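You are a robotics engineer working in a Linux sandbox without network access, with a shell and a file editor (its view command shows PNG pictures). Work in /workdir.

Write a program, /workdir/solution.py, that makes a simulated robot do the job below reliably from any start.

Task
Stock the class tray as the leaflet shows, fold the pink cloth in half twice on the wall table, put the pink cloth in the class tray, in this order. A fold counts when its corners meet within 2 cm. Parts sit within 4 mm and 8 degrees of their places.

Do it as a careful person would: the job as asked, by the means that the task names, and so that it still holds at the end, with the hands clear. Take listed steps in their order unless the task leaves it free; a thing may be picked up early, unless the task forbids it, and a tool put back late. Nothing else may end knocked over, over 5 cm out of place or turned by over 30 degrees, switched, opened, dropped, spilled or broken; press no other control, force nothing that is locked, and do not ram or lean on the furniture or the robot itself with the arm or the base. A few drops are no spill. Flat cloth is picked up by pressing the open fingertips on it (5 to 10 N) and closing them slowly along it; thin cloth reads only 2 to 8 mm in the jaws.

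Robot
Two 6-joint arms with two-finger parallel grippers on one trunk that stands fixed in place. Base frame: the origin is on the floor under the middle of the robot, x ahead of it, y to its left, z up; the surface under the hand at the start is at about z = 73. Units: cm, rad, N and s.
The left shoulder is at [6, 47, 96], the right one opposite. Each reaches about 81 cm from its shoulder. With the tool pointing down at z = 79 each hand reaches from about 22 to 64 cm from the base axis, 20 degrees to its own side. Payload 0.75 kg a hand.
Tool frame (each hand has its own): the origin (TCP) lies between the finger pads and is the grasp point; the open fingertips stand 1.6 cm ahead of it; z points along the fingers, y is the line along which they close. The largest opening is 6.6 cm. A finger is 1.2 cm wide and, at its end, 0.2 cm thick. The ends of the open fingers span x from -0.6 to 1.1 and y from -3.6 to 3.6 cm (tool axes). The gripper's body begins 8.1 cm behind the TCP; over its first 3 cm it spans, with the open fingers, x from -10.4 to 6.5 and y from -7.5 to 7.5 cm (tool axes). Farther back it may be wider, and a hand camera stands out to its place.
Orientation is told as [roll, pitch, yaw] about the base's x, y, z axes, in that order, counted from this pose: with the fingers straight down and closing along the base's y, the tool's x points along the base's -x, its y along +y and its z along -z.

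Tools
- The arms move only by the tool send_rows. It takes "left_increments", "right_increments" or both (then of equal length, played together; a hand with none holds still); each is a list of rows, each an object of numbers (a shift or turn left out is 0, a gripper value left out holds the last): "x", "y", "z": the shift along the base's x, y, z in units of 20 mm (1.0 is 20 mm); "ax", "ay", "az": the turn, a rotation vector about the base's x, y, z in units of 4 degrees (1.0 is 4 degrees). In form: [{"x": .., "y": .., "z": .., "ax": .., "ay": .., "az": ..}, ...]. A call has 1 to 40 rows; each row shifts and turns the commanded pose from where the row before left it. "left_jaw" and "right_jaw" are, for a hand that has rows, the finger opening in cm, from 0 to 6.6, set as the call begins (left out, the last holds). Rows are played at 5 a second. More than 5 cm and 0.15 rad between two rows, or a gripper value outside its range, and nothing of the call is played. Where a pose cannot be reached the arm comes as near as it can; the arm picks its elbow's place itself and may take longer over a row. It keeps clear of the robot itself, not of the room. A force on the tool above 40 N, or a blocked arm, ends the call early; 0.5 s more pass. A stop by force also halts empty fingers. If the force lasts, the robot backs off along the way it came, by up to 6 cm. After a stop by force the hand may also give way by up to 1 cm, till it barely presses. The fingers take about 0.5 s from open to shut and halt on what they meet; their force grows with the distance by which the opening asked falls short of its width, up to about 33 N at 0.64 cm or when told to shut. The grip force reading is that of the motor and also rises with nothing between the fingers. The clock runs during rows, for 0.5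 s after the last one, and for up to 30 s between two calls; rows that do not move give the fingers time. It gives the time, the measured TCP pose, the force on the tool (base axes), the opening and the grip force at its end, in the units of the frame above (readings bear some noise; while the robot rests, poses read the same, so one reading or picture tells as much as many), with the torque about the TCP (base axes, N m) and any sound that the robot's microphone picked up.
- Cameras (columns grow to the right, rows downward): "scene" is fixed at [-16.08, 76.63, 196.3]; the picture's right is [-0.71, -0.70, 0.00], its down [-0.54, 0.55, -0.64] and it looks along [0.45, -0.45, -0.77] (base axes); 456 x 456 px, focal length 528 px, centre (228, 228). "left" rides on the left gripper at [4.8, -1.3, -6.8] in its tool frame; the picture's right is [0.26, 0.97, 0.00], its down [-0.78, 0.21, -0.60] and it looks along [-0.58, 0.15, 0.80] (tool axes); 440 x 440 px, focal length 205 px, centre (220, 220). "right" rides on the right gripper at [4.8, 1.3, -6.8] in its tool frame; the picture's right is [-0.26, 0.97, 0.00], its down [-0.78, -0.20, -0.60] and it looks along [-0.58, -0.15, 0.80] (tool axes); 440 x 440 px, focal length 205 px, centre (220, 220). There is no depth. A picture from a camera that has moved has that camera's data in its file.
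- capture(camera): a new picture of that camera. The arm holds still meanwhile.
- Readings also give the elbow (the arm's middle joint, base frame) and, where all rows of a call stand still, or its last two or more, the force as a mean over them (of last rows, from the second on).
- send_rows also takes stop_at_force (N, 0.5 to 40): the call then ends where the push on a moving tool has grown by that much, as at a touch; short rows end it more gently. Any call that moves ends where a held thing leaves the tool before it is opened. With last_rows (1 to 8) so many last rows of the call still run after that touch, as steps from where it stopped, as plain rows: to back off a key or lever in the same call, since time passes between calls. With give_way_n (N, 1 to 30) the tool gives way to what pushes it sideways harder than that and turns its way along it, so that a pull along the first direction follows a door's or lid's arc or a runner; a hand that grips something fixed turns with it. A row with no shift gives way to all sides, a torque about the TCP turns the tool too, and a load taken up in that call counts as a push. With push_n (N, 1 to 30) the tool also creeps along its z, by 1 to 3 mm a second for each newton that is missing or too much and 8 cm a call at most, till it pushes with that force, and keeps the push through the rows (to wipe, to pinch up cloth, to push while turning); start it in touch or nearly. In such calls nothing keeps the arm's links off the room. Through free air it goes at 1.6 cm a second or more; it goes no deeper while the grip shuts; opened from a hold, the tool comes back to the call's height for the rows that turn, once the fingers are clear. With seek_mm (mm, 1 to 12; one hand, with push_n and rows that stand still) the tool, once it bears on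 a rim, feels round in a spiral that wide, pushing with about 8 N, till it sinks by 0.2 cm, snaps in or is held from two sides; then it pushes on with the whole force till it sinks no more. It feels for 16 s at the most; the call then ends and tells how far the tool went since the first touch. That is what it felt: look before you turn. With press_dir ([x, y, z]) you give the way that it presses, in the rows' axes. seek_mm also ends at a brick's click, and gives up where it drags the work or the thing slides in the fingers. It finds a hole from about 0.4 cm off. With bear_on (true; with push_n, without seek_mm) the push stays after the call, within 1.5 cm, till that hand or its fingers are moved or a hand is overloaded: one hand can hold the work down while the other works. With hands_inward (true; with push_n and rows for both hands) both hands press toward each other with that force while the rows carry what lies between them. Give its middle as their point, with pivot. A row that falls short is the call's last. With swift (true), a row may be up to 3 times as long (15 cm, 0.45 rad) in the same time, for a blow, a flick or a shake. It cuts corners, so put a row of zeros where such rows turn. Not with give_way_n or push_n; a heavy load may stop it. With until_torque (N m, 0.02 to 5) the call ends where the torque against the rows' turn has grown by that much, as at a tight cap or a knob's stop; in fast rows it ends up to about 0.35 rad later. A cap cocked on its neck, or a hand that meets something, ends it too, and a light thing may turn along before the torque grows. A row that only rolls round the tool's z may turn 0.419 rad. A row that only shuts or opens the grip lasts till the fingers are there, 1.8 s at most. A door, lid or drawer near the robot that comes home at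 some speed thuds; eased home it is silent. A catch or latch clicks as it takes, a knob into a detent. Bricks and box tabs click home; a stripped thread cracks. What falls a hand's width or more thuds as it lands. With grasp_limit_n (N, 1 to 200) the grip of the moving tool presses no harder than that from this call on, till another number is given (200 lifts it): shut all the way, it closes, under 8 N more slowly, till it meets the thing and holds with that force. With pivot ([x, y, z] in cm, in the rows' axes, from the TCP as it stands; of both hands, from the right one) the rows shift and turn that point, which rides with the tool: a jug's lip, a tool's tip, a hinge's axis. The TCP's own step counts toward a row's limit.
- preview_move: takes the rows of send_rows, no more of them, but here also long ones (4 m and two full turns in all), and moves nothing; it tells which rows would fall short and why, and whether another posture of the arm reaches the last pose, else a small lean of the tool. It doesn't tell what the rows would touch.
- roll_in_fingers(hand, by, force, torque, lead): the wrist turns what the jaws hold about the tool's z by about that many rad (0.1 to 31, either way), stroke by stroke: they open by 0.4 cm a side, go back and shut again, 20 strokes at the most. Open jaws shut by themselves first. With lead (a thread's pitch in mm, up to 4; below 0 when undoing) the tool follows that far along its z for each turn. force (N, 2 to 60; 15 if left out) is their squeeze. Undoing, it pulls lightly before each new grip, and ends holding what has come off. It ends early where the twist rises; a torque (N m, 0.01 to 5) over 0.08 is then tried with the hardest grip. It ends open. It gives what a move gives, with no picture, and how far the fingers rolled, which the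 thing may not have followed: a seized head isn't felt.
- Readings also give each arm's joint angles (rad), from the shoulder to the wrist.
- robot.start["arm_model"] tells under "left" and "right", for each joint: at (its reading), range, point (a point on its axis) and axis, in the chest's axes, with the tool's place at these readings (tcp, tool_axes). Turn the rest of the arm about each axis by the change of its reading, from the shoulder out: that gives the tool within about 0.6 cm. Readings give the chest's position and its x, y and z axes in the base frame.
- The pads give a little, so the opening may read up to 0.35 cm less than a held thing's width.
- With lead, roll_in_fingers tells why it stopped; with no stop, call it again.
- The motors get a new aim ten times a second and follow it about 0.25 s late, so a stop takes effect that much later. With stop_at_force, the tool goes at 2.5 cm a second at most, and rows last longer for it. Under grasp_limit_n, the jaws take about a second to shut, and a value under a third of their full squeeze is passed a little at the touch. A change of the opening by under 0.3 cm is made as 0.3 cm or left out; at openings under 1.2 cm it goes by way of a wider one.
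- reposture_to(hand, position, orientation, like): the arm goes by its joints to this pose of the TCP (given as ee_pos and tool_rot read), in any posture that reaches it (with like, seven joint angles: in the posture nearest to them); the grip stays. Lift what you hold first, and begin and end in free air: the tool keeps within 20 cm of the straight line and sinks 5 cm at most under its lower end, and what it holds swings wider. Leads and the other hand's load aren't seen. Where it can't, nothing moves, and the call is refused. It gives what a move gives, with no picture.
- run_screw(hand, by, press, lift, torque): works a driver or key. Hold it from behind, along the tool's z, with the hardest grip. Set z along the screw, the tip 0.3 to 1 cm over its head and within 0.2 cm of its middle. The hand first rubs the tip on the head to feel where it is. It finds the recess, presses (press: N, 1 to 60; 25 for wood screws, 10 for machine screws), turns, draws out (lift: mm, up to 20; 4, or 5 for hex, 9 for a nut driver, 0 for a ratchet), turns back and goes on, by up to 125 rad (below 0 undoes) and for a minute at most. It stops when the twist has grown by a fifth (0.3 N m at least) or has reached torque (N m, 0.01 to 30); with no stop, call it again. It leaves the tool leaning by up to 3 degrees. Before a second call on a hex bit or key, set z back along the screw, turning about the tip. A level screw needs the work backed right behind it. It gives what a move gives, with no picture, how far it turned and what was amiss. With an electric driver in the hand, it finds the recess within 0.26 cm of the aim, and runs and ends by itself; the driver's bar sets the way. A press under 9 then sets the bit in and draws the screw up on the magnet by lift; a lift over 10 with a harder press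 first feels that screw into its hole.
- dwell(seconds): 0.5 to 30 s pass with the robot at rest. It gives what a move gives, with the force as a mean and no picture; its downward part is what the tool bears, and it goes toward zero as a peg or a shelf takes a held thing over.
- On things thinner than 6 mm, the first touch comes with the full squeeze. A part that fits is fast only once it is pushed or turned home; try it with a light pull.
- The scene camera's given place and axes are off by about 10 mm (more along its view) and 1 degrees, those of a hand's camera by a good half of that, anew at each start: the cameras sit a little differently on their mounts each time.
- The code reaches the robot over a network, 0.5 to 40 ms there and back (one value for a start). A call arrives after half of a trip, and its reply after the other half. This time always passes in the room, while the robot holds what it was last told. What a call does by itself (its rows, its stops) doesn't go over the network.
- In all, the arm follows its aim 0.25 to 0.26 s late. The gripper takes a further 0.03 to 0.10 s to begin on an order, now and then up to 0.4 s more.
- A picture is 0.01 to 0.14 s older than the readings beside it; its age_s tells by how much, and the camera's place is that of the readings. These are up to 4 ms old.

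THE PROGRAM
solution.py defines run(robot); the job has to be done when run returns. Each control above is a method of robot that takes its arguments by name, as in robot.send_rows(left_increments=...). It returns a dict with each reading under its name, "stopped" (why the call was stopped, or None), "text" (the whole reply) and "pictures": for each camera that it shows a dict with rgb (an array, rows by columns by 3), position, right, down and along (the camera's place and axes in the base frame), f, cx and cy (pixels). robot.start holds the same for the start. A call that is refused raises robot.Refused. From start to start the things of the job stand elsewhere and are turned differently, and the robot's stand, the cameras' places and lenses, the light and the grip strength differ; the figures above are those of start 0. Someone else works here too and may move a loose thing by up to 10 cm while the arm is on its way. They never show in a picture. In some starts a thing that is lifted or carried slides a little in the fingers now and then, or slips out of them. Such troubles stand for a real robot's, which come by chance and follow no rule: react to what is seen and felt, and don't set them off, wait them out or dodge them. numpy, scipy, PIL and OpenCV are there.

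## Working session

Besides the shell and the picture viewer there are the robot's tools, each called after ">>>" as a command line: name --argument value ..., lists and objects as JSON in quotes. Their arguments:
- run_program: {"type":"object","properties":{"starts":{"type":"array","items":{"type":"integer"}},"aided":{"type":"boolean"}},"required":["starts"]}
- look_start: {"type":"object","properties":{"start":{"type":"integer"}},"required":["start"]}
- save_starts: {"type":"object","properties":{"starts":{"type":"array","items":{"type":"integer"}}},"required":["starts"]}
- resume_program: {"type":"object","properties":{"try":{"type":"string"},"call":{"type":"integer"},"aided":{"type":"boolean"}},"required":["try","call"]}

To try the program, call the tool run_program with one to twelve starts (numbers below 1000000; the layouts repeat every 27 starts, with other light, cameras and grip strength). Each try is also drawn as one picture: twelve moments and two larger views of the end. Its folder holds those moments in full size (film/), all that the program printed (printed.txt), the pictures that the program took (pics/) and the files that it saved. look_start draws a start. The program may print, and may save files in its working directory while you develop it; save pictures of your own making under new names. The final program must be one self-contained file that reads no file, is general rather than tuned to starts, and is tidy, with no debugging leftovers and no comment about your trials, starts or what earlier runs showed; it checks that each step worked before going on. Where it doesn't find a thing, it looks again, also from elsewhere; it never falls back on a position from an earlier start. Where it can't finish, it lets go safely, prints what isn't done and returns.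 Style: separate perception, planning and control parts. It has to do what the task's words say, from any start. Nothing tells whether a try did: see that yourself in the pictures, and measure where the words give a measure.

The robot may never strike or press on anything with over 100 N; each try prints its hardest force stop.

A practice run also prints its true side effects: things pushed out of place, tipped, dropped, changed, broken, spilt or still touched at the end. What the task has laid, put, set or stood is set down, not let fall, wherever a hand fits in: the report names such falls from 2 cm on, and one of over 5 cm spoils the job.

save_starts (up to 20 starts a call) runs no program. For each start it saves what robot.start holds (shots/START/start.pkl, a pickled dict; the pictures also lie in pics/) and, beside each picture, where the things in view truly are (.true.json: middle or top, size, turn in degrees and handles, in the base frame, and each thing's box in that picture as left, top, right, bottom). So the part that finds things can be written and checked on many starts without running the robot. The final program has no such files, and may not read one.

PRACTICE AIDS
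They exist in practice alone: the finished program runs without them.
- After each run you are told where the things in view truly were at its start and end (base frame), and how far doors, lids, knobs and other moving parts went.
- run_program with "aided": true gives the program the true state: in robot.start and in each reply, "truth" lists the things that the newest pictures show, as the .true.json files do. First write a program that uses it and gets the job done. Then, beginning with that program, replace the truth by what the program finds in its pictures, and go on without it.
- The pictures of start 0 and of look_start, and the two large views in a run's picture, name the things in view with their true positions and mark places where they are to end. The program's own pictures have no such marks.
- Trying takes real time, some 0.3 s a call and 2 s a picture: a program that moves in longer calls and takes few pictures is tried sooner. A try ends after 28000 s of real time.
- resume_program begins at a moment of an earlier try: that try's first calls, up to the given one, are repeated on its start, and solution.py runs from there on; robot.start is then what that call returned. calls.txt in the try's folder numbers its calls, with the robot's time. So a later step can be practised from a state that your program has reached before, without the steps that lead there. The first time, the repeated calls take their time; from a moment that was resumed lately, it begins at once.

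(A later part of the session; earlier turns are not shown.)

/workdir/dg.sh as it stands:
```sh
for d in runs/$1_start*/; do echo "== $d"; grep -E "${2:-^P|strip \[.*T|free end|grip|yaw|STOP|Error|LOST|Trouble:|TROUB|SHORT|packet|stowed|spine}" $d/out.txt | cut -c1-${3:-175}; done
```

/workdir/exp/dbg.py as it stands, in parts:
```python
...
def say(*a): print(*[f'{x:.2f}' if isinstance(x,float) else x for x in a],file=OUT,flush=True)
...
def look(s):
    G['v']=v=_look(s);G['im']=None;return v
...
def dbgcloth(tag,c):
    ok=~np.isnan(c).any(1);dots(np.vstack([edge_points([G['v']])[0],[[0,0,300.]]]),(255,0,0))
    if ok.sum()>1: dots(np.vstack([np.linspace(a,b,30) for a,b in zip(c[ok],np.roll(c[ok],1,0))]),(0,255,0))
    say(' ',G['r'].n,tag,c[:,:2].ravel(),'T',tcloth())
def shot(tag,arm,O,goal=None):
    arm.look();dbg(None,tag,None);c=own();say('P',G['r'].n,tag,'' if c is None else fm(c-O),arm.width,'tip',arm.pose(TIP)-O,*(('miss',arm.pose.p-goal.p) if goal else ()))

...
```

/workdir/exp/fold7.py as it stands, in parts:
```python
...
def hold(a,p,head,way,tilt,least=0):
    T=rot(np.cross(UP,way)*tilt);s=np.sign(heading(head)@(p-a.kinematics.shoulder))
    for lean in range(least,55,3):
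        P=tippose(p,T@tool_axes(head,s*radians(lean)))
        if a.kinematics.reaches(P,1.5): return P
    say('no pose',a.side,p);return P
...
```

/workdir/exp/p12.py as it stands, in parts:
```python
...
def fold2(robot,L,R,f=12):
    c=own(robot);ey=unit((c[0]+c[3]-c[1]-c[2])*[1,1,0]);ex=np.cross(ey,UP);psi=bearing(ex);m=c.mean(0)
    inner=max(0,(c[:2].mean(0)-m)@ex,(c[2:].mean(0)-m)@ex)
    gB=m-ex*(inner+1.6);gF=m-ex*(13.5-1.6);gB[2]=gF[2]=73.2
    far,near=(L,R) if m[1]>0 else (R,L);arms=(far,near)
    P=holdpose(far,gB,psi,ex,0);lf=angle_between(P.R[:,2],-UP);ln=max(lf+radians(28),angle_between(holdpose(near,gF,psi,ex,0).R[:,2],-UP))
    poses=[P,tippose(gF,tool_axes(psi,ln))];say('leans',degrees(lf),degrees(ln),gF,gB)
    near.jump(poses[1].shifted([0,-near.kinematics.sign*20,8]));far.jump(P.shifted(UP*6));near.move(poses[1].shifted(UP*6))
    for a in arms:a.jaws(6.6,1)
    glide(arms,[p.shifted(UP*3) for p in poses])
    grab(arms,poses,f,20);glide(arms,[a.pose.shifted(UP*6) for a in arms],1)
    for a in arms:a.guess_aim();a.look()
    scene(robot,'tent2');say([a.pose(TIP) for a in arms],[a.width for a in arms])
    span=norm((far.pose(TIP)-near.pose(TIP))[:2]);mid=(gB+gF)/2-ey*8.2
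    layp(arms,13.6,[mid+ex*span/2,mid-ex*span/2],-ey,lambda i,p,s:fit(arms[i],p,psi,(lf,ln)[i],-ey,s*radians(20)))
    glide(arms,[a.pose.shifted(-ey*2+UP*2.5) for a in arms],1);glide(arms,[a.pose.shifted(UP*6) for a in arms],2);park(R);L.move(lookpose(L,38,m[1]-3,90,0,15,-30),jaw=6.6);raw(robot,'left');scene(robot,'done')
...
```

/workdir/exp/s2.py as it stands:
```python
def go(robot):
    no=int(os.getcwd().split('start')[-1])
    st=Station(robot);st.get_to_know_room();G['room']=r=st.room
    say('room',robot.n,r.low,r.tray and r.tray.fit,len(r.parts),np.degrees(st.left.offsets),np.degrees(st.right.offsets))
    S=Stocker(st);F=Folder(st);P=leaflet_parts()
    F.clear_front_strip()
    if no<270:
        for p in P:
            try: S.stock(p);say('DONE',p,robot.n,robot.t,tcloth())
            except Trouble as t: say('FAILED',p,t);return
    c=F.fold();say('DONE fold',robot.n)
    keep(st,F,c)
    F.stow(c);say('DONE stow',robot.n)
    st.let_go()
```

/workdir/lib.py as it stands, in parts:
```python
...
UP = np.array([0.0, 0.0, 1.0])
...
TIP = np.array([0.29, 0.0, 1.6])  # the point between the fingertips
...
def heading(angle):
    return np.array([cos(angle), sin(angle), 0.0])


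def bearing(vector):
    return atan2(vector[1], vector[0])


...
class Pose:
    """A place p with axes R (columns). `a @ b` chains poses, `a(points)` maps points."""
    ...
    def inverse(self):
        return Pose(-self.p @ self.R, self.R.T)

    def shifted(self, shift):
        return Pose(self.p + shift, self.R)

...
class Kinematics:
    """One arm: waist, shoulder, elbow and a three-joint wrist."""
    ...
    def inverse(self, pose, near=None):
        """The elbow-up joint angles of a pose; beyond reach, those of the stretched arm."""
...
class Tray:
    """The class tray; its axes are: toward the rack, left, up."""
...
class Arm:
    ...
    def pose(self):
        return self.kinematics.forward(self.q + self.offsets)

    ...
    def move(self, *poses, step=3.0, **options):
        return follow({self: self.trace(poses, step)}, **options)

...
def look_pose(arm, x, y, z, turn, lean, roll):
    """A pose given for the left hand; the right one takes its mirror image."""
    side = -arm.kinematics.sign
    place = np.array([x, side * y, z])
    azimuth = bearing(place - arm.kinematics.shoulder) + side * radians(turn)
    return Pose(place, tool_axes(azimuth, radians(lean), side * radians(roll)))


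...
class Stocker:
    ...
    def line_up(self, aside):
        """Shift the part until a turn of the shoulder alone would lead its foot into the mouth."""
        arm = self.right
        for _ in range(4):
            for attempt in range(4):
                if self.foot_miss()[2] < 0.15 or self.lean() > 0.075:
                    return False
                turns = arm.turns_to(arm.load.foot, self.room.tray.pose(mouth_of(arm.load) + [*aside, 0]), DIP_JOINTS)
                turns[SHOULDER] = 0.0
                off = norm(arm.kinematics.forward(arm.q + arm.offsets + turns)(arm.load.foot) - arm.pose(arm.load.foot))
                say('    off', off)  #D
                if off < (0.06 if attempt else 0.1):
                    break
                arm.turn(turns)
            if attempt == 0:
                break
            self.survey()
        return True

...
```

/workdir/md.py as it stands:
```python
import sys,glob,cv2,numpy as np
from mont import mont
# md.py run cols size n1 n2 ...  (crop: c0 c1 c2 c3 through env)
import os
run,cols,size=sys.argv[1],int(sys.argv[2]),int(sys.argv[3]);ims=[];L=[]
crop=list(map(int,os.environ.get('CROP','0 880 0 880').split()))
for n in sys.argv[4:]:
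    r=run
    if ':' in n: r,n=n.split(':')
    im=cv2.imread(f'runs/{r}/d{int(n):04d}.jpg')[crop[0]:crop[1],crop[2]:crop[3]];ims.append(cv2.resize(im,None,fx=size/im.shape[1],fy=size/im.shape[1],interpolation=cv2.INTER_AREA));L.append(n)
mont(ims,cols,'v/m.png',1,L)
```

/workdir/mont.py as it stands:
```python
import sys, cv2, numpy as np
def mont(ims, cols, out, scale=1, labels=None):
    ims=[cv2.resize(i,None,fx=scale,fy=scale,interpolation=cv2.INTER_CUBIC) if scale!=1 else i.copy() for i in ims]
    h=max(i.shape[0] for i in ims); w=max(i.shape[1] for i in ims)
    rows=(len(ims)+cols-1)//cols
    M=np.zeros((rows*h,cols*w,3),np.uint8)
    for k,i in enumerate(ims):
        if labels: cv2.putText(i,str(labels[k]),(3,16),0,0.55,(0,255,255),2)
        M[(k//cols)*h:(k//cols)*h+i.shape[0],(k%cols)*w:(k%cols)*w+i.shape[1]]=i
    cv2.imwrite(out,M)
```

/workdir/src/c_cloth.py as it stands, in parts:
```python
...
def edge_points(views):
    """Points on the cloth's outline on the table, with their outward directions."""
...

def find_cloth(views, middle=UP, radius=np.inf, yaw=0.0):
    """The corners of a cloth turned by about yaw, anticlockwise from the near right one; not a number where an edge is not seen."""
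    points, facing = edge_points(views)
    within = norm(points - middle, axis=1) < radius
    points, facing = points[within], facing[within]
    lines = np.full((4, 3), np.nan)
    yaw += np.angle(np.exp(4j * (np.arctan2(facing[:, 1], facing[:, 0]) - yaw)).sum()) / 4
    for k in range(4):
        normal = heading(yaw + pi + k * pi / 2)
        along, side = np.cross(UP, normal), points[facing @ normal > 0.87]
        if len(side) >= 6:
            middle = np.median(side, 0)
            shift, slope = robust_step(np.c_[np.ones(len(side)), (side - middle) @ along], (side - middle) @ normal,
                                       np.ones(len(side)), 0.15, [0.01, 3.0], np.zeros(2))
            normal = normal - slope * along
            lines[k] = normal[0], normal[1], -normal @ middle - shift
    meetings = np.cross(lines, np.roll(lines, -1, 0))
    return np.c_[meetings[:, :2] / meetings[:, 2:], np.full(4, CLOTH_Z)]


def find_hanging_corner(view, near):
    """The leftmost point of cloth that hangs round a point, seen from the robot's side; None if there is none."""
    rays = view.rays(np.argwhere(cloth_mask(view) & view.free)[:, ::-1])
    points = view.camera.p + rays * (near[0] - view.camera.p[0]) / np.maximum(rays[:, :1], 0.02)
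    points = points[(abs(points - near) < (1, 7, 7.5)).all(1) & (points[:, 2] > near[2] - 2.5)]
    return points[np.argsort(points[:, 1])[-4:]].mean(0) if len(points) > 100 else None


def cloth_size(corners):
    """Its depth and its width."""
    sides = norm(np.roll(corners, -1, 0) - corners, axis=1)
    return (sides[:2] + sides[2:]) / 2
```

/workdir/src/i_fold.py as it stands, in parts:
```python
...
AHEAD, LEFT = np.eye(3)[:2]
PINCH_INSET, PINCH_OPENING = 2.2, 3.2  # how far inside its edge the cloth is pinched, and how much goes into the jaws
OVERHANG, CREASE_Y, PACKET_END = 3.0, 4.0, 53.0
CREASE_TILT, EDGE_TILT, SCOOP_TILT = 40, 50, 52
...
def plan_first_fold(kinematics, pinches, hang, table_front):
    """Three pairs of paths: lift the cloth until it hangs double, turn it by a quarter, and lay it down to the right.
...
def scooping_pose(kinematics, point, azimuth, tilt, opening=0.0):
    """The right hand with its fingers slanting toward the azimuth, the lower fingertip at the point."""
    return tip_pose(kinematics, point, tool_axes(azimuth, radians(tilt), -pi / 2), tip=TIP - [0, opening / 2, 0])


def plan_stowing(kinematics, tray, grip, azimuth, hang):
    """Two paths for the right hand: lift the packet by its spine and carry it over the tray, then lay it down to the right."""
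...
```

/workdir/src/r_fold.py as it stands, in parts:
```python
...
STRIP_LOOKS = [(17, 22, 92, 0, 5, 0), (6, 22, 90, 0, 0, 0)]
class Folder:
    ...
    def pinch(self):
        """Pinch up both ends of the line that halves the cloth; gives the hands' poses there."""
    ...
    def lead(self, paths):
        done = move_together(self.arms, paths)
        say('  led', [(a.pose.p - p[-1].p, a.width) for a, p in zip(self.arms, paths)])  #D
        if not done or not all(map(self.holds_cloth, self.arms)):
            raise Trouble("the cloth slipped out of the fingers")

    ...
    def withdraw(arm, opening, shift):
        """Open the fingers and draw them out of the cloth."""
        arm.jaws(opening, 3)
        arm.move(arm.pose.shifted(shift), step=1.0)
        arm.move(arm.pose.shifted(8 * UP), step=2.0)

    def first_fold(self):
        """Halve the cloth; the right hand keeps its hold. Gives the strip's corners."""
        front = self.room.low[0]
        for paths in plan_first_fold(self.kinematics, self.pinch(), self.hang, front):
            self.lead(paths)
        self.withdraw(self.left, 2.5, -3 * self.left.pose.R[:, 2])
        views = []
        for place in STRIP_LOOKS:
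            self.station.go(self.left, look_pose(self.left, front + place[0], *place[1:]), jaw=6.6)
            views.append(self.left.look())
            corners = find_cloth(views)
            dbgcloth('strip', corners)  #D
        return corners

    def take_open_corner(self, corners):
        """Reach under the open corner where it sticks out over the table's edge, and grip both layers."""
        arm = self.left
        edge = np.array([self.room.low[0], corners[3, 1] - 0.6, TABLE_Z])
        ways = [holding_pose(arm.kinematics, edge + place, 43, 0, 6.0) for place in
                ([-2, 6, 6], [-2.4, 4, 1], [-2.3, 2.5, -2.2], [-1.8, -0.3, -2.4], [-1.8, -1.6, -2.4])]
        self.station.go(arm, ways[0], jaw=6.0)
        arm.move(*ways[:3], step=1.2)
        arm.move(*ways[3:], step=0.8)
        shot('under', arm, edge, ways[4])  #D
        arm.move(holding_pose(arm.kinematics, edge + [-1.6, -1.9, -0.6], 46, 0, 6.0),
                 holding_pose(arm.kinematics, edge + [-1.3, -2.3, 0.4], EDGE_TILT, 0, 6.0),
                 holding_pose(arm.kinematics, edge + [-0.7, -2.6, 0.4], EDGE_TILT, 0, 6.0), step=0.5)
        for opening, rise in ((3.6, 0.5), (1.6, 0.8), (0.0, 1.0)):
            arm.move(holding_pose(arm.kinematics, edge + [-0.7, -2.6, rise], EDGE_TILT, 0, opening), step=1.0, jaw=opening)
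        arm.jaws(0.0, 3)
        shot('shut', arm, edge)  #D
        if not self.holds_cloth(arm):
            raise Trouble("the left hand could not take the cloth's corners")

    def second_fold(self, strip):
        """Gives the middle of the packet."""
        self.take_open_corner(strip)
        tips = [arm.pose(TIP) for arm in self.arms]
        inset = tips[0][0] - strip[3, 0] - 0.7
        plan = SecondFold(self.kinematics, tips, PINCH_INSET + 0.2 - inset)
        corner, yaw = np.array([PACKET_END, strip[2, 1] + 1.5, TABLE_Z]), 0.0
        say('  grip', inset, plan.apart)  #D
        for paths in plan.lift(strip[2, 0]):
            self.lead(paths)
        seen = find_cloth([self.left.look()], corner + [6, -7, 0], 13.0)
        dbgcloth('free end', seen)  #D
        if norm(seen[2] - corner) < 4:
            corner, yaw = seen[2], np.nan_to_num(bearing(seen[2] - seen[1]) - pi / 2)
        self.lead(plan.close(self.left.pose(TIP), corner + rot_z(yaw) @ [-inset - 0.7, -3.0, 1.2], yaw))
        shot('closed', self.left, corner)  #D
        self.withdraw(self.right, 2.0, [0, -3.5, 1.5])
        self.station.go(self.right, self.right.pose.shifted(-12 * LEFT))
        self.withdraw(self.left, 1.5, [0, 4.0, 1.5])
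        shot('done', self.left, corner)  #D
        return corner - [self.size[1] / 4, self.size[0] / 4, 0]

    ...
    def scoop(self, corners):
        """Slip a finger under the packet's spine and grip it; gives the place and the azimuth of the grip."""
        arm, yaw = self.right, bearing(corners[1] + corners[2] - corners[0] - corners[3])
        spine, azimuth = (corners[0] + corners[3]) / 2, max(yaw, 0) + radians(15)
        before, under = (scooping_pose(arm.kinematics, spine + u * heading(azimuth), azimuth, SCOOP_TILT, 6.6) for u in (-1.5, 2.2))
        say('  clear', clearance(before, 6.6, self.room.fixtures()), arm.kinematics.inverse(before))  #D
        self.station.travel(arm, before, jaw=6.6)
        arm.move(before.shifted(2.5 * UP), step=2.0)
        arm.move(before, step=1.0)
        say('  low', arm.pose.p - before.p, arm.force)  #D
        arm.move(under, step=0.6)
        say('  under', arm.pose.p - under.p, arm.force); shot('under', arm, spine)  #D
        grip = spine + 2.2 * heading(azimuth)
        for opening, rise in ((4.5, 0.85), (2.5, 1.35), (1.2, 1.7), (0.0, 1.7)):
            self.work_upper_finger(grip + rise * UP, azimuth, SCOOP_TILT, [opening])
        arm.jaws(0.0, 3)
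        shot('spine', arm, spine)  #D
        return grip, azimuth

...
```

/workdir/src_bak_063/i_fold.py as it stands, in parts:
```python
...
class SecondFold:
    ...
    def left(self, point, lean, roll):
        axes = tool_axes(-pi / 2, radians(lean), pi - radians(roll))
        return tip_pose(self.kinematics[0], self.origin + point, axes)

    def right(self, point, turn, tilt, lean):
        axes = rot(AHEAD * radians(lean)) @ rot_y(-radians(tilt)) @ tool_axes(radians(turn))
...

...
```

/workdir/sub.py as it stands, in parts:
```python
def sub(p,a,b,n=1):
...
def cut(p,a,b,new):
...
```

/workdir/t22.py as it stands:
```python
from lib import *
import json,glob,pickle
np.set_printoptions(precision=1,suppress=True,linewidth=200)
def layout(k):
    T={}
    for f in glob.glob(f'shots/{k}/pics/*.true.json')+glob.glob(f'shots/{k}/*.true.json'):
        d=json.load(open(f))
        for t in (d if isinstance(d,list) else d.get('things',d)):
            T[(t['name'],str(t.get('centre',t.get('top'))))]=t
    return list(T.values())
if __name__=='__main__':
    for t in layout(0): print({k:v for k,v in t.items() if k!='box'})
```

```bash
cd /workdir && sh dg.sh 067 "^P [0-9]+ (shut|closed|done|spine|stow)|free end|  grip|STOP|TROUB|KEPT|Error|Trouble|stowed" 190
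```

```text
== runs/067_start272/
P 143 shut 31.1 -0.8 0.2 | -2.4 -0.8 2.8 | -2.3 -0.9 2.2 | 30.6 -1.1 0.1 spread 33.6 0.21 tip [-0.95 -2.48  0.83]
  grip 0.52 [ 1.88 -8.83  0.  ]
  146 free end [  nan   nan 53.73  3.83   nan   nan   nan   nan] T 53.2 17.6 73.2 | 45.7 14.1 84.4 | 45.9 13.3 84.5 | 52.8 17.3 73.1 spread 14.1
P 148 closed 0.5 0.6 0.1 | -0.8 -1.1 2.8 | 0.1 -1.6 2.9 | 0.1 0.2 0.1 spread 3.6 0.21 tip [-1.44 -3.13  1.33]
P 157 done 0.4 1.0 0.2 | 0.3 0.1 0.3 | 0.7 -0.5 0.5 | 0.0 0.6 0.1 spread 1.6 1.49 tip [-1.04  1.26 10.62]
KEPT 162
P 174 spine 15.9 7.4 0.1 | 15.8 6.5 0.2 | 16.2 5.9 0.4 | 15.5 7.0 -0.0 spread 1.6 0.00 tip [2.59 1.53 5.01]
P 194 spine 16.0 7.4 0.1 | 15.9 6.5 0.2 | 16.3 5.9 0.4 | 15.6 7.0 -0.0 spread 1.6 0.00 tip [2.33 1.74 5.23]
P 214 spine 16.0 7.4 0.1 | 15.9 6.5 0.2 | 16.3 5.9 0.4 | 15.6 7.0 -0.0 spread 1.6 0.00 tip [2.45 2.09 5.19]
P 226 stow 1.7 42.4 -0.1 | 1.6 41.5 0.0 | 2.0 40.9 0.2 | 1.3 42.0 -0.2 spread 1.6 6.59 tip [-0.75 10.88 18.01]
P 229 stow 1.7 42.4 -0.1 | 1.6 41.5 0.0 | 2.0 40.9 0.2 | 1.3 42.0 -0.2 spread 1.6 6.24 tip [ 1.2  -5.7   3.38]
    raise Trouble("the folded cloth is nowhere to be seen")
<run_path>.Trouble: the folded cloth is nowhere to be seen
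== runs/067_start277/
P 139 shut 30.1 0.3 0.2 | -3.0 0.0 3.0 | -1.8 -1.8 1.4 | 29.8 -0.1 0.1 spread 33.2 0.20 tip [-0.67 -2.7   1.03]
  grip 1.63 [ 0.77 -8.78  0.  ]
  142 free end [  nan   nan 52.62  1.52 52.69 15.85   nan   nan] T 52.3 16.4 73.2 | 45.5 15.0 84.7 | 45.3 13.3 82.8 | 52.0 15.9 73.1 spread 13.4
P 144 closed -0.8 1.0 0.1 | -1.8 0.4 3.1 | -1.9 -1.6 1.8 | -1.0 0.5 -0.0 spread 3.3 0.20 tip [-2.37 -3.01  1.29]
P 153 done -0.7 1.0 -0.0 | -0.4 1.2 0.2 | -0.5 -0.3 1.2 | -1.0 0.5 -0.0 spread 1.8 1.48 tip [-2.4   1.06 10.65]
KEPT 158
P 170 spine 15.9 9.1 -0.0 | 16.3 9.4 0.2 | 15.9 8.0 1.2 | 15.6 8.7 -0.0 spread 1.8 0.39 tip [2.16 0.73 1.56]
P 173 stow 1.5 42.7 -0.2 | 1.8 43.1 0.0 | 2.0 41.7 1.0 | 1.5 42.2 -0.2 spread 1.7 0.39 tip [-7.27 29.79  3.21]
P 177 stow 0.1 40.9 -0.2 | 0.2 41.3 0.0 | 0.7 40.0 1.0 | 0.1 40.4 -0.2 spread 1.7 0.39 tip [-6.11 26.78  3.19]
    raise Trouble("the folded cloth is nowhere to be seen")
<run_path>.Trouble: the folded cloth is nowhere to be seen
== runs/067_start281/
P 120 shut 31.4 -1.5 0.1 | -2.2 -1.1 2.8 | -2.1 -1.4 2.0 | 30.9 -1.9 0.1 spread 33.7 0.20 tip [-0.9  -2.7   0.97]
  grip 0.68 [ 1.72 -9.39  0.  ]
  123 free end [  nan   nan 52.69  2.68 52.6  17.16   nan   nan] T 53.0 16.8 73.1 | 45.8 14.7 84.4 | 45.9 13.8 84.4 | 52.5 16.3 73.1 spread 13.7
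P 125 closed 0.5 -0.3 -0.0 | -0.3 -1.2 2.7 | 0.5 -1.7 2.4 | 0.0 -0.8 -0.0 spread 3.0 0.20 tip [-1.37 -3.1   1.18]
P 134 done 0.7 -0.5 -0.0 | 0.8 -0.4 0.1 | 1.2 -1.1 0.7 | 0.2 -0.9 -0.0 spread 1.2 1.50 tip [-1.26  1.31 10.32]
KEPT 139
P 152 spine 17.4 6.5 -0.0 | 17.6 6.6 0.1 | 17.8 6.1 0.6 | 16.9 6.1 -0.0 spread 1.1 0.00 tip [ 1.72 -0.21  0.97]
P 173 spine 16.2 8.1 0.1 | 16.2 8.0 0.2 | 15.3 8.0 0.4 | 15.8 7.6 -0.0 spread 1.0 0.28 tip [1.69 0.39 1.33]
P 176 stow 0.4 39.8 -0.3 | 0.4 39.7 -0.2 | -0.4 39.3 -0.0 | 0.3 39.2 -0.4 spread 1.0 0.28 tip [-7.82 26.95  3.38]
P 180 stow -1.0 38.3 -0.3 | -1.0 38.3 -0.2 | -1.7 37.8 -0.0 | -1.1 37.7 -0.4 spread 0.9 0.28 tip [-7.12 25.38  4.56]
    raise Trouble("the folded cloth is nowhere to be seen")
<run_path>.Trouble: the folded cloth is nowhere to be seen
== runs/067_start292/
P 119 shut 31.3 -0.2 0.1 | -0.4 -1.9 1.7 | -0.9 -5.4 -0.8 | 30.9 -0.9 0.1 spread 32.6 0.20 tip [-0.78 -2.76  1.16]
  grip 0.45 [ 1.95 -8.92  0.  ]
  122 free end [  nan   nan 53.94  2.47 53.63 17.1    nan   nan] T 53.9 16.8 73.1 | 45.4 13.0 82.9 | 37.2 8.9 75.0 | 53.4 16.2 73.1 spread 18.6
P 124 closed 0.8 -0.3 -0.0 | -0.6 -2.7 1.9 | -10.5 -4.6 1.3 | 0.2 -0.9 -0.0 spread 12.2 0.20 tip [-1.24 -3.29  1.11]
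P 133 done 0.8 0.2 -0.0 | 0.5 -0.9 0.9 | -10.5 -3.9 0.8 | 0.2 -0.4 -0.0 spread 12.0 1.48 tip [-0.73  1.71 10.24]
KEPT 138
P 150 spine 16.6 6.7 -0.0 | 16.3 5.6 0.9 | 5.3 2.6 0.8 | 16.0 6.1 -0.0 spread 12.0 0.00 tip [1.75 0.89 7.89]
P 170 spine 16.6 6.7 -0.0 | 16.3 5.6 0.9 | 5.3 2.6 0.8 | 16.0 6.1 -0.0 spread 12.0 0.00 tip [2.07 0.68 8.02]
P 190 spine 16.7 6.7 -0.0 | 16.4 5.6 0.9 | 5.4 2.6 0.8 | 16.1 6.1 -0.0 spread 12.0 0.00 tip [2.02 0.64 7.45]
P 202 stow 6.0 40.7 -0.2 | 5.7 39.6 0.7 | -5.3 36.6 0.6 | 5.4 40.1 -0.2 spread 12.0 6.61 tip [ 0.87 10.93 18.07]
P 205 stow 6.0 40.7 -0.2 | 5.7 39.6 0.7 | -5.3 36.6 0.6 | 5.4 40.1 -0.2 spread 12.0 6.30 tip [ 0.08 -5.57  3.32]
    raise Trouble("the folded cloth is nowhere to be seen")
<run_path>.Trouble: the folded cloth is nowhere to be seen
== runs/067_start293/
P 142 shut 31.6 -2.9 0.1 | -1.4 -0.5 2.6 | -3.1 -3.1 -0.6 | 30.1 -2.5 0.1 spread 34.7 0.16 tip [-0.55 -2.46  0.95]
  grip 1.83 [ 0.57 -9.87  0.  ]
  145 free end [  nan   nan 55.25  3.68 53.75 16.15   nan   nan] T 53.6 16.3 73.1 | 44.8 15.8 83.6 | 39.3 1.7 75.2 | 51.7 16.3 73.1 spread 20.5
P 147 closed -0.4 0.8 -0.0 | -2.4 -1.6 2.8 | -10.2 -13.9 1.4 | -2.3 0.3 -0.0 spread 17.7 0.13 tip [-2.08 -3.27  1.2 ]
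P 156 done -0.4 0.9 -0.0 | -0.6 -1.0 0.1 | -10.4 -13.8 0.7 | -2.4 0.3 -0.0 spread 17.8 1.54 tip [-1.87  0.8  10.5 ]
KEPT 161
P 173 spine 18.1 10.1 -0.0 | 18.0 8.2 0.1 | 7.2 -4.0 0.6 | 16.1 9.7 -0.0 spread 17.8 0.00 tip [1.81 1.   1.18]
P 195 spine 18.7 8.9 -0.0 | 18.5 7.0 0.1 | 7.2 -4.7 0.6 | 16.7 8.6 -0.0 spread 17.8 0.00 tip [1.97 0.7  1.43]
P 217 spine 17.0 8.3 -0.0 | 16.7 6.5 0.1 | 4.7 -4.6 0.6 | 15.0 8.1 -0.0 spread 17.8 0.00 tip [3.28 1.04 2.16]
P 230 stow 8.9 37.3 -0.4 | 8.6 35.4 -0.3 | -3.0 23.9 0.2 | 6.9 36.9 -0.4 spread 17.9 6.60 tip [ 0.48 10.89 19.54]
P 233 stow 8.9 37.3 -0.4 | 8.6 35.4 -0.3 | -3.0 23.9 0.2 | 6.9 36.9 -0.4 spread 17.9 6.38 tip [ 0.34 -5.66  3.36]
    raise Trouble("the folded cloth is nowhere to be seen")
<run_path>.Trouble: the folded cloth is nowhere to be seen
```

```bash
cd /workdir && for s in 272 277; do sed -n '/KEPT/,$p' runs/067_start$s/out.txt | cut -c1-170 | head -16; done; sh dg.sh 067 "^P [0-9]+ (under)|strip \[.*T|^P pinch|grab" 170 | grep -v "nan" | awk '!/under/ || !s[FILENAME,c]++ {print} /==/{c++}'; tail -22 runs/067_start277/calls.txt | head -12 | cut -c1-250
```

```text
KEPT 162
  clear 1.84 [ 1.28  1.08  1.05 -1.16  0.79 -2.97]
  LOST AIM right [ 0.37 -0.29  0.73 -1.91 -0.54  3.61] [ 1.26  0.9   1.07 -1.    0.89  3.05]
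  LOST AIM right [   0.36    5.69   -0.87  173.19  -94.46 -168.93] [ 1.26  0.92  1.07 -1.    0.89  3.05]
  LOST AIM right [   0.37    7.47   -2.03  171.3   -93.02 -166.51] [ 1.26  0.94  1.07 -1.    0.88  3.05]
  low [-0.16 -0.16  6.47] [ -4.3 -12.3   3.3]
  LOST AIM right [  -1.85    9.21   -8.62  174.38  -91.66 -173.08] [ 1.24  0.99  1.02 -1.    0.86  3.05]
  under [-2.47 -0.87  5.11] [ -6.5 -14.2   4.1]
P 168 under 15.9 7.4 0.1 | 15.8 6.5 0.2 | 16.2 5.9 0.4 | 15.5 7.0 -0.0 spread 1.6 6.59 tip [1.49 0.35 7.66]
  LOST AIM right [  -0.78    4.73   -3.47  175.51  -91.74 -173.85] [ 1.23  1.06  0.94 -1.    0.85  3.05]
  LOST AIM right [  -0.27    3.24   -0.81  174.66  -91.38 -171.81] [ 1.23  1.08  0.93 -1.01  0.85  3.05]
  LOST AIM right [   0.37    2.14    1.83  173.7   -91.28 -170.7 ] [ 1.23  1.09  0.92 -1.    0.85  3.05]
  LOST AIM right [   0.7     1.72    3.14  172.55  -91.14 -169.37] [ 1.23  1.1   0.91 -0.99  0.85  3.05]
P 174 spine 15.9 7.4 0.1 | 15.8 6.5 0.2 | 16.2 5.9 0.4 | 15.5 7.0 -0.0 spread 1.6 0.00 tip [2.59 1.53 5.01]
  LOST AIM right [   2.98   -8.57   10.67  175.55  -91.9  -171.9 ] [ 1.22  1.1   0.89 -1.    0.84  3.05]
  180 packet [37.72  3.59 54.5   4.24 53.93 18.34 36.93 18.03] T 53.4 18.1 73.2 | 53.3 17.2 73.3 | 53.7 16.6 73.5 | 53.0 17.7 73.1 spread 1.6
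KEPT 158
  clear 1.94 [ 1.25  0.97  1.29 -1.32  0.68 -2.82]
  low [-0.15  0.03  0.24] [ -4.9 -10.9   8.6]
  LOST AIM right [-0.91  0.4  -1.79  1.92  0.19 -4.1 ] [ 1.24  1.04  1.13 -1.32  0.62 -2.97]
  under [-0.64  0.36  0.27] [-10.  -14.3  11.8]
P 164 under 15.7 9.0 -0.0 | 16.1 9.2 0.2 | 16.0 7.7 1.2 | 15.4 8.6 -0.0 spread 1.8 6.55 tip [3.31 1.92 2.89]
P 170 spine 15.9 9.1 -0.0 | 16.3 9.4 0.2 | 15.9 8.0 1.2 | 15.6 8.7 -0.0 spread 1.8 0.39 tip [2.16 0.73 1.56]
  LOST AIM right [-34.02 -19.36 -13.36 101.91  41.77 195.9 ] [ 1.13  0.81  1.55 -1.49  0.37 -3.07]
P 173 stow 1.5 42.7 -0.2 | 1.8 43.1 0.0 | 2.0 41.7 1.0 | 1.5 42.2 -0.2 spread 1.7 0.39 tip [-7.27 29.79  3.21]
  LOST AIM right [-61.22  -1.37   2.91 178.36  33.37  93.98] [ 1.06  0.76  1.72 -2.13  0.34 -2.49]
P 177 stow 0.1 40.9 -0.2 | 0.2 41.3 0.0 | 0.7 40.0 1.0 | 0.1 40.4 -0.2 spread 1.7 0.39 tip [-6.11 26.78  3.19]
  LOST AIM right [-49.32   3.77  -9.76  51.01 -74.81 237.68] [ 0.87  0.66  1.94 -3.04  0.3  -1.84]
  LOST AIM right [-48.05   4.68 -10.33  52.49 -74.74 237.8 ] [ 0.86  0.63  1.96 -3.06  0.3  -1.82]
  LOST AIM right [ -2.62  -2.59   1.86 171.82 -39.47 185.91] [ 0.83  0.52  2.04 -3.07  0.31 -1.84]
  186 packet [nan nan nan nan nan nan nan nan] T 48.3 13.7 73.1 | 48.4 14.1 73.3 | 48.8 12.8 74.3 | 48.3 13.2 73.1 spread 1.7
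  188 packet [nan nan nan nan nan nan nan nan] T 48.3 13.7 73.1 | 48.4 14.1 73.3 | 48.8 12.8 74.3 | 48.3 13.2 73.1 spread 1.7
== runs/067_start272/
  grab [(array([ 0.74, -0.43,  0.16]), 0.21, 0), (array([0.57, 1.01, 0.12]), 0.19, 0)]
P pinch 3.20 [ 2.3 -1.   2.3 -1.3]
  133 strip [28.68  1.5  62.92  1.53 63.35 15.59 29.83 16.16] T 63.2 14.8 73.2 | 29.8 15.6 71.8 | 30.1 15.3 71.5 | 62.8 14.5 73.1 spread 33.4
P 137 under 31.2 -0.8 0.2 | -2.4 -0.6 -1.1 | -1.9 -0.9 -1.5 | 30.8 -1.1 0.1 spread 33.6 6.01 tip [-1.55 -3.68 -0.4 ] miss [-0.01  0.09 -0.03]
== runs/067_start277/
  grab [(array([ 0.61, -0.62,  0.07]), 0.2, 0), (array([0.43, 0.93, 0.1 ]), 0.2, 0)]
P pinch 3.20 [ 2.2 -1.1  2.2 -1.2]
  129 strip [24.85  1.85 58.03  1.45 58.56 15.29 24.8  16.06] T 58.0 15.9 73.2 | 24.4 16.0 72.0 | 25.2 15.3 71.1 | 57.7 15.4 73.1 spread 33.6
P 133 under 30.2 0.3 0.2 | -3.5 0.1 -1.1 | -2.5 -0.8 -2.1 | 29.8 -0.1 0.1 spread 33.7 6.01 tip [-1.73 -3.68 -0.45] miss [-0.2   0.09 -0.09]
== runs/067_start281/
  grab [(array([ 0.74, -0.54, -0.09]), 0.22, 0), (array([0.55, 0.82, 0.11]), 0.18, 1)]
P pinch 3.20 [ 2.4 -1.4  2.2 -1.4]
  110 strip [23.72  3.48 57.24  1.05 58.11 15.61 24.51 17.15] T 58.3 15.1 73.1 | 24.6 16.4 72.2 | 24.9 16.0 71.6 | 57.8 14.6 73.1 spread 33.7
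P 114 under 31.5 -1.5 0.1 | -2.2 -0.3 -0.9 | -1.9 -0.8 -1.5 | 31.0 -2.0 0.1 spread 33.7 5.96 tip [-1.57 -3.61 -0.47] miss [-0.03  0.16 -0.11]
== runs/067_start292/
  grab [(array([ 0.29, -0.01, -0.01]), 0.22, 0), (array([ 0.41,  0.5 , -0.22]), 0.2, 1)]
P pinch 3.20 [ 1.9 -1.4  1.9 -1.4]
  109 strip [23.97  2.42 57.35  0.98 57.85 16.05 24.87 16.14] T 58.2 15.2 73.1 | 25.3 15.7 71.3 | 25.9 10.3 72.0 | 57.7 14.6 73.1 spread 33.0
P 113 under 31.4 -0.3 0.1 | -1.5 -0.5 -1.7 | -0.8 -5.3 -1.0 | 30.9 -0.9 0.1 spread 32.9 6.02 tip [-1.81 -3.56 -0.6 ] miss [-0.26  0.2  -0.24]
== runs/067_start293/
  grab [(array([ 0.65, -0.47, -0.25]), 0.2, 0), (array([0.53, 0.83, 0.51]), 0.21, 5)]
P pinch 3.20 [ 2.  -1.3  2.1 -1.1]
  132 strip [29.67  1.7  63.9   1.15 63.77 14.46 29.32 17.22] T 64.1 13.6 73.1 | 30.3 16.7 72.9 | 29.3 13.6 72.3 | 62.5 14.1 73.1 spread 34.8
P 136 under 31.7 -3.0 0.1 | -2.1 0.1 -0.1 | -3.1 -3.0 -0.6 | 30.1 -2.5 0.1 spread 34.8 6.00 tip [-1.58 -3.65 -0.39] miss [-0.04  0.12 -0.03]
171 258.9 s send_rows
172 261.0 s send_rows
173 261.0 s capture
174 261.1 s capture
175 262.0 s send_rows
176 263.4 s send_rows
177 263.4 s capture
178 263.4 s capture
179 265.6 s send_rows
180 266.8 s send_rows
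181 268.1 s send_rows
182 269.5 s send_rows
```

```bash
cd /workdir && python md.py 067_start293 3 520 130 132 136 067_start292:107 067_start292:109 067_start292:113 2>&1 | tail -1; grep -E "led|tilt|lifted|LOST" runs/067_start293/out.txt | head -12 | cut -c1-200;  grep -E "led|tilt|lifted|LOST" runs/067_start292/out.txt | head -12 | cut -c1-200
```

```text
  tilt [-1.35, -1.07]
  tilt [-0.32, -0.3]
  tilt [-0.26, -0.29]
  tilt [-0.03, -0.29]
  tilt [0.08, -0.15]
  tilt [-0.03, -0.15]
  lifted [0.2, 0.2]
  led [(array([-0.07, -0.11, -0.12]), 0.2), (array([-0.31, -0.14, -0.25]), 0.2)]
  led [(array([-0.17, -0.05, -0.05]), 0.2), (array([ 0.2 , -0.05, -0.01]), 0.2)]
  led [(array([-0.1 ,  0.01,  0.06]), 0.2), (array([0.21, 0.03, 0.26]), 0.2)]
  led [(array([-0.02, -0.11,  0.22]), 0.13), (array([-0.48, -0.04, -0.18]), 0.2)]
  led [(array([-0.03,  0.06, -0.07]), 0.13), (array([-0.09, -0.1 , -0.01]), 0.2)]
  tilt [-0.49, -0.62]
  tilt [-0.09, -0.47]
  tilt [-0.09, -0.18]
  lifted [0.2, 0.2]
  led [(array([ 0.19, -0.07,  0.03]), 0.2), (array([-0.02,  0.25, -0.1 ]), 0.2)]
  led [(array([ 0.03,  0.15, -0.02]), 0.22), (array([-0.26,  0.03,  0.97]), 0.2)]
  led [(array([ 0.07, -0.23,  0.11]), 0.22), (array([ 0.39, -0.06, -0.93]), 0.2)]
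  LOST AIM right [ 0.02 -2.27  0.64  3.07  0.06 -2.62] [1.09 0.51 1.82 0.95 0.26 1.41]
  led [(array([-0.07, -0.19,  0.19]), 0.2), (array([0.01, 0.14, 0.22]), 0.2)]
  led [(array([-0.27, -0.17,  0.08]), 0.2), (array([-0.17, -0.08, -0.23]), 0.2)]
  led [(array([-0.14, -0.27, -0.08]), 0.2), (array([-0.25, -0.25,  0.08]), 0.2)]
  LOST AIM right [ 0.8  -0.59  1.32 -4.79 -1.82 11.9 ] [ 1.26  0.9   1.07 -0.98  0.86  3.05]
```

View /workdir/v/m.png

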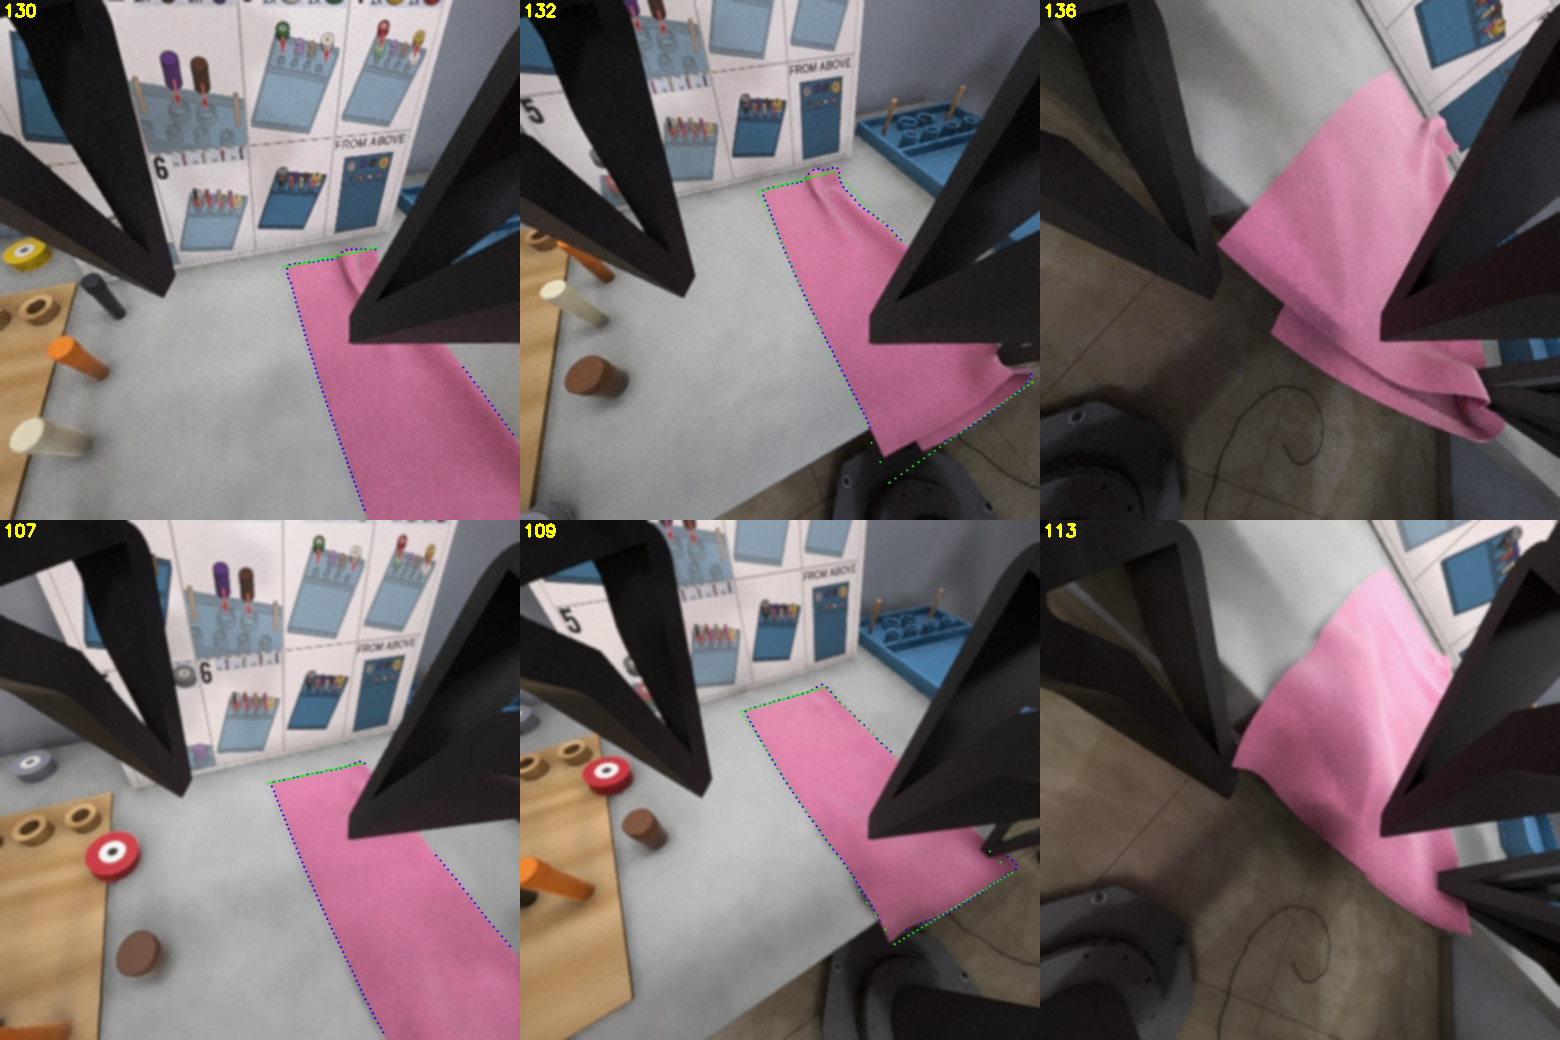

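```bash
cd /workdir && for r in 067_start293 066_start293 067_start292; do sed -n '1,/P pinch/p' runs/$r/out.txt | grep -v tilt | tail -5 | cut -c1-230; done; n=$(ls runs/067_start293/pics | tail -60 | head -12 | tr '\n' ' '); echo $n; ls runs/067_start293/film | tr '\n' ' '
```

```text
  pressed [(array([ 0.11, -0.15, -0.18]), 10.1), (array([0.06, 0.23, 0.41]), 10.3)] (array([-6.34,  0.6 ,  0.  ]), array([-6.03, -0.6 , -0.  ]))
  slid [(array([-5.26, -0.15, -0.15]), 9.5), (array([-5.44, -0.28,  0.42]), 8.2)]
  cloth [33.57 -5.71 61.17 -5.83 61.42 28.35 34.01 27.96] 33.8 28.1 73.1 | 33.3 -5.5 73.1 | 61.0 -5.4 73.1 | 61.5 27.4 73.1 spread 43.3
  grab [(array([ 0.65, -0.47, -0.25]), 0.2, 0), (array([0.53, 0.83, 0.51]), 0.21, 5)]
P pinch 3.20 [ 2.  -1.3  2.1 -1.1]
  pressed [(array([ 0.16, -0.21, -0.16]), 10.0), (array([0.21, 0.26, 0.52]), 10.5)] (array([-6.3,  0.6,  0. ]), array([-6.07, -0.6 , -0.  ]))
  slid [(array([-5.28, -0.24, -0.14]), 9.7), (array([-5.32, -0.36,  0.52]), 8.3)]
  cloth [33.74 -5.74 61.29 -5.71 61.34 28.48 33.93 27.96] 33.7 28.1 73.1 | 33.4 -5.5 73.1 | 61.1 -5.3 73.1 | 61.4 27.5 73.1 spread 43.3
  grab [(array([ 0.23, -0.26, -0.18]), 0.23, 0), (array([0.31, 0.69, 0.59]), 0.2, 6)]
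P pinch 3.20 [ 1.9 -1.6  2.1 -1.2]
  cloth [33.48 -7.32 61.17 -7.   61.54 25.47 33.75 26.6 ] 34.4 26.5 73.1 | 33.8 -7.5 73.1 | 61.4 -7.2 73.1 | 62.2 25.0 73.1 spread 43.2
strip [30.26 -2.   73.  ] 6.73 34.4 26.5 73.1 | 33.8 -7.5 73.1 | 61.4 -7.2 73.1 | 62.2 25.0 73.1 spread 43.2
  cloth [33.48 -7.32 61.19 -7.   61.53 25.52 33.74 26.61] 34.4 26.5 73.1 | 33.8 -7.5 73.1 | 61.4 -7.2 73.1 | 62.2 25.0 73.1 spread 43.2
  grab [(array([ 0.29, -0.01, -0.01]), 0.22, 0), (array([ 0.41,  0.5 , -0.22]), 0.2, 1)]
P pinch 3.20 [ 1.9 -1.4  1.9 -1.4]
143_right.json 143_right.png 157_left.json 157_left.png 159_left.json 159_left.png 164_left.json 164_left.png 170_left.json 170_left.png 174_left.json 174_left.png
00_0s.png 01_22s.png 02_39s.png 03_64s.png 04_88s.png 05_105s.png 06_135s.png 07_163s.png 08_205s.png 09_267s.png 10_325s.png 11_389s.png 
```

```bash
cd /workdir && cat > e1.py <<'E'
from sub import *
p='src/c_cloth.py'
sub(p,'''def find_cloth(views, middle=UP, radius=np.inf, yaw=0.0):
    """The corners of a cloth turned by about yaw, anticlockwise from the near right one; not a number where an edge is not seen."""
    points, facing = edge_points(views)
    within = norm(points - middle, axis=1) < radius
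    points, facing = points[within], facing[within]
    lines = np.full((4, 3), np.nan)
    yaw += np.angle(np.exp(4j * (np.arctan2(facing[:, 1], facing[:, 0]) - yaw)).sum()) / 4
''','''def find_cloth(views, beyond=0.0):
    """The corners, anticlockwise from the near right one, from the outline beyond this x; not a number where an edge is not seen."""
    points, facing = edge_points(views)
    points, facing = points[points[:, 0] > beyond], facing[points[:, 0] > beyond]
    lines = np.full((4, 3), np.nan)
    yaw = np.angle(np.exp(4j * np.arctan2(facing[:, 1], facing[:, 0])).sum()) / 4
''')
cut(p,"def find_hanging_corner","def cloth_size","")
p='src/i_fold.py'
sub(p,"= 3.0, 4.0, 53.0","= 2.2, 4.0, 53.0")
p='src/r_fold.py'
sub(p,"corner + [6, -7, 0], 13.0)","self.left.pose(TIP)[0] + 2.5)")
sub(p,"max(yaw, 0) + radians(15)","radians(28)")
sub(p,"arm, yaw = self.right, bearing(corners[1] + corners[2] - corners[0] - corners[3])","arm = self.right")
cut(p,"    def first_fold","    def take_open_corner",'''    def look_at_strip(self, places):
        front = self.room.low[0]
        views = []
        for place in places:
            self.station.go(self.left, look_pose(self.left, front + place[0], *place[1:]), jaw=6.6)
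            views.append(self.left.look())
        dbgcloth('strip', find_cloth(views))  #D
        return find_cloth(views)

    def first_fold(self):
        """Halve the cloth and draw its near end over the table's edge; the right hand keeps its hold. Gives the strip's corners."""
        front = self.room.low[0]
        for paths in plan_first_fold(self.kinematics, self.pinch(), self.hang, front):
            self.lead(paths)
            shot('f1', self.left, (self.left.pose(TIP) + self.right.pose(TIP)) / 2)  #D
        self.withdraw(self.left, 2.5, -3 * self.left.pose.R[:, 2])
        corners = self.look_at_strip(STRIP_LOOKS)
        for _ in range(3):
            missing = corners[3, 0] - (front - OVERHANG - 0.2)
            say('  missing', missing)  #D
            if not missing > 0.25:
                break
            self.right.move(self.right.pose.shifted(-min(1.2 * missing, 2.0) * AHEAD), step=0.5)
            corners = self.look_at_strip(STRIP_LOOKS[::-1])
        return corners

''')
sub(p,"[-1.8, -0.3, -2.4], [-1.8, -1.6, -2.4]","[-1.7, -0.3, -2.5], [-1.6, -1.7, -2.5]")
sub(p,"edge + [-1.6, -1.9, -0.6]","edge + [-1.5, -2.0, -0.6]")
sub(p,"edge + [-1.3, -2.3, 0.4]","edge + [-1.2, -2.4, 0.4]")
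sub(p,"edge + [-0.7, -2.6,","edge + [-0.4, -2.7,",0)
E
python e1.py && python build.py exp/dbg.py exp/s2.py && cat > t38.py <<'E'
from t22 import *
K=Kinematics('right')
for az in(20,25,28,32):
  for x,y in((34.5,9.5),(37,11),(37,7)):
    P=[scooping_pose(K,np.array([x,y,73.1])+u*heading(radians(az))+z*UP,radians(az),52,o) for u,z,o in((0,0,6.6),(3.7,0,6.6),(3.7,1.7,0),(0,9,6.6))]
    a,c=plan_stowing(K,Tray(Pose([54,-29,73.3])),np.array([x+3,y+2,73.]),radians(az),15)
    print(az,x,y,np.round([K.inverse(p)[5] for p in P+a],2),np.round([K.inverse(p)[4] for p in P+a],2))
E
OMP_NUM_THREADS=1 python t38.py
```

```text
20 34.5 9.5 [-2.9 -3.  -2.9 -3.1  3.   2.6  2.5  0.4] [0.8 0.7 0.7 0.8 0.8 0.9 0.7 1.2]
20 37 11 [-3.  -2.9 -3.1  3.1  3.   2.8  2.7  0.4] [0.8 0.7 0.8 0.8 0.8 0.7 0.5 1.2]
20 37 7 [-2.8 -3.  -2.9 -3.1  3.   2.5  2.5  0.4] [0.7 0.7 0.7 0.7 0.7 0.9 0.8 1.2]
25 34.5 9.5 [-2.9 -3.1 -2.9 -3.1  3.   2.5  2.4  0.4] [0.7 0.7 0.7 0.7 0.7 0.9 0.7 1.2]
25 37 11 [-3.   3.1 -3.1  3.   2.8  2.7  2.6  0.4] [0.7 0.7 0.7 0.7 0.8 0.7 0.5 1.2]
25 37 7 [-2.8 -3.  -2.9 -3.1  3.   2.4  2.3  0.4] [0.6 0.6 0.6 0.6 0.6 0.9 0.8 1.2]
28 34.5 9.5 [-2.9 -3.1 -2.9 -3.1  2.9  2.5  2.4  0.4] [0.6 0.6 0.6 0.7 0.6 0.9 0.7 1.2]
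28 37 11 [-3.   3.  -3.1  3.   2.8  2.6  2.5  0.4] [0.6 0.6 0.6 0.7 0.7 0.7 0.5 1.2]
28 37 7 [-2.8 -3.  -2.9 -3.1  3.   2.3  2.3  0.4] [0.6 0.5 0.5 0.6 0.6 0.9 0.7 1.2]
32 34.5 9.5 [-2.9 -3.1 -2.9  3.1  2.9  2.4  2.3  0.4] [0.5 0.5 0.5 0.6 0.6 0.8 0.6 1.2]
32 37 11 [-3.   3.  -3.1  3.   2.7  2.5  2.4  0.4] [0.5 0.5 0.5 0.6 0.6 0.7 0.5 1.2]
32 37 7 [-2.8 -3.  -2.8 -3.1  2.9  2.3  2.2  0.4] [0.5 0.5 0.5 0.5 0.5 0.9 0.7 1.2]
```

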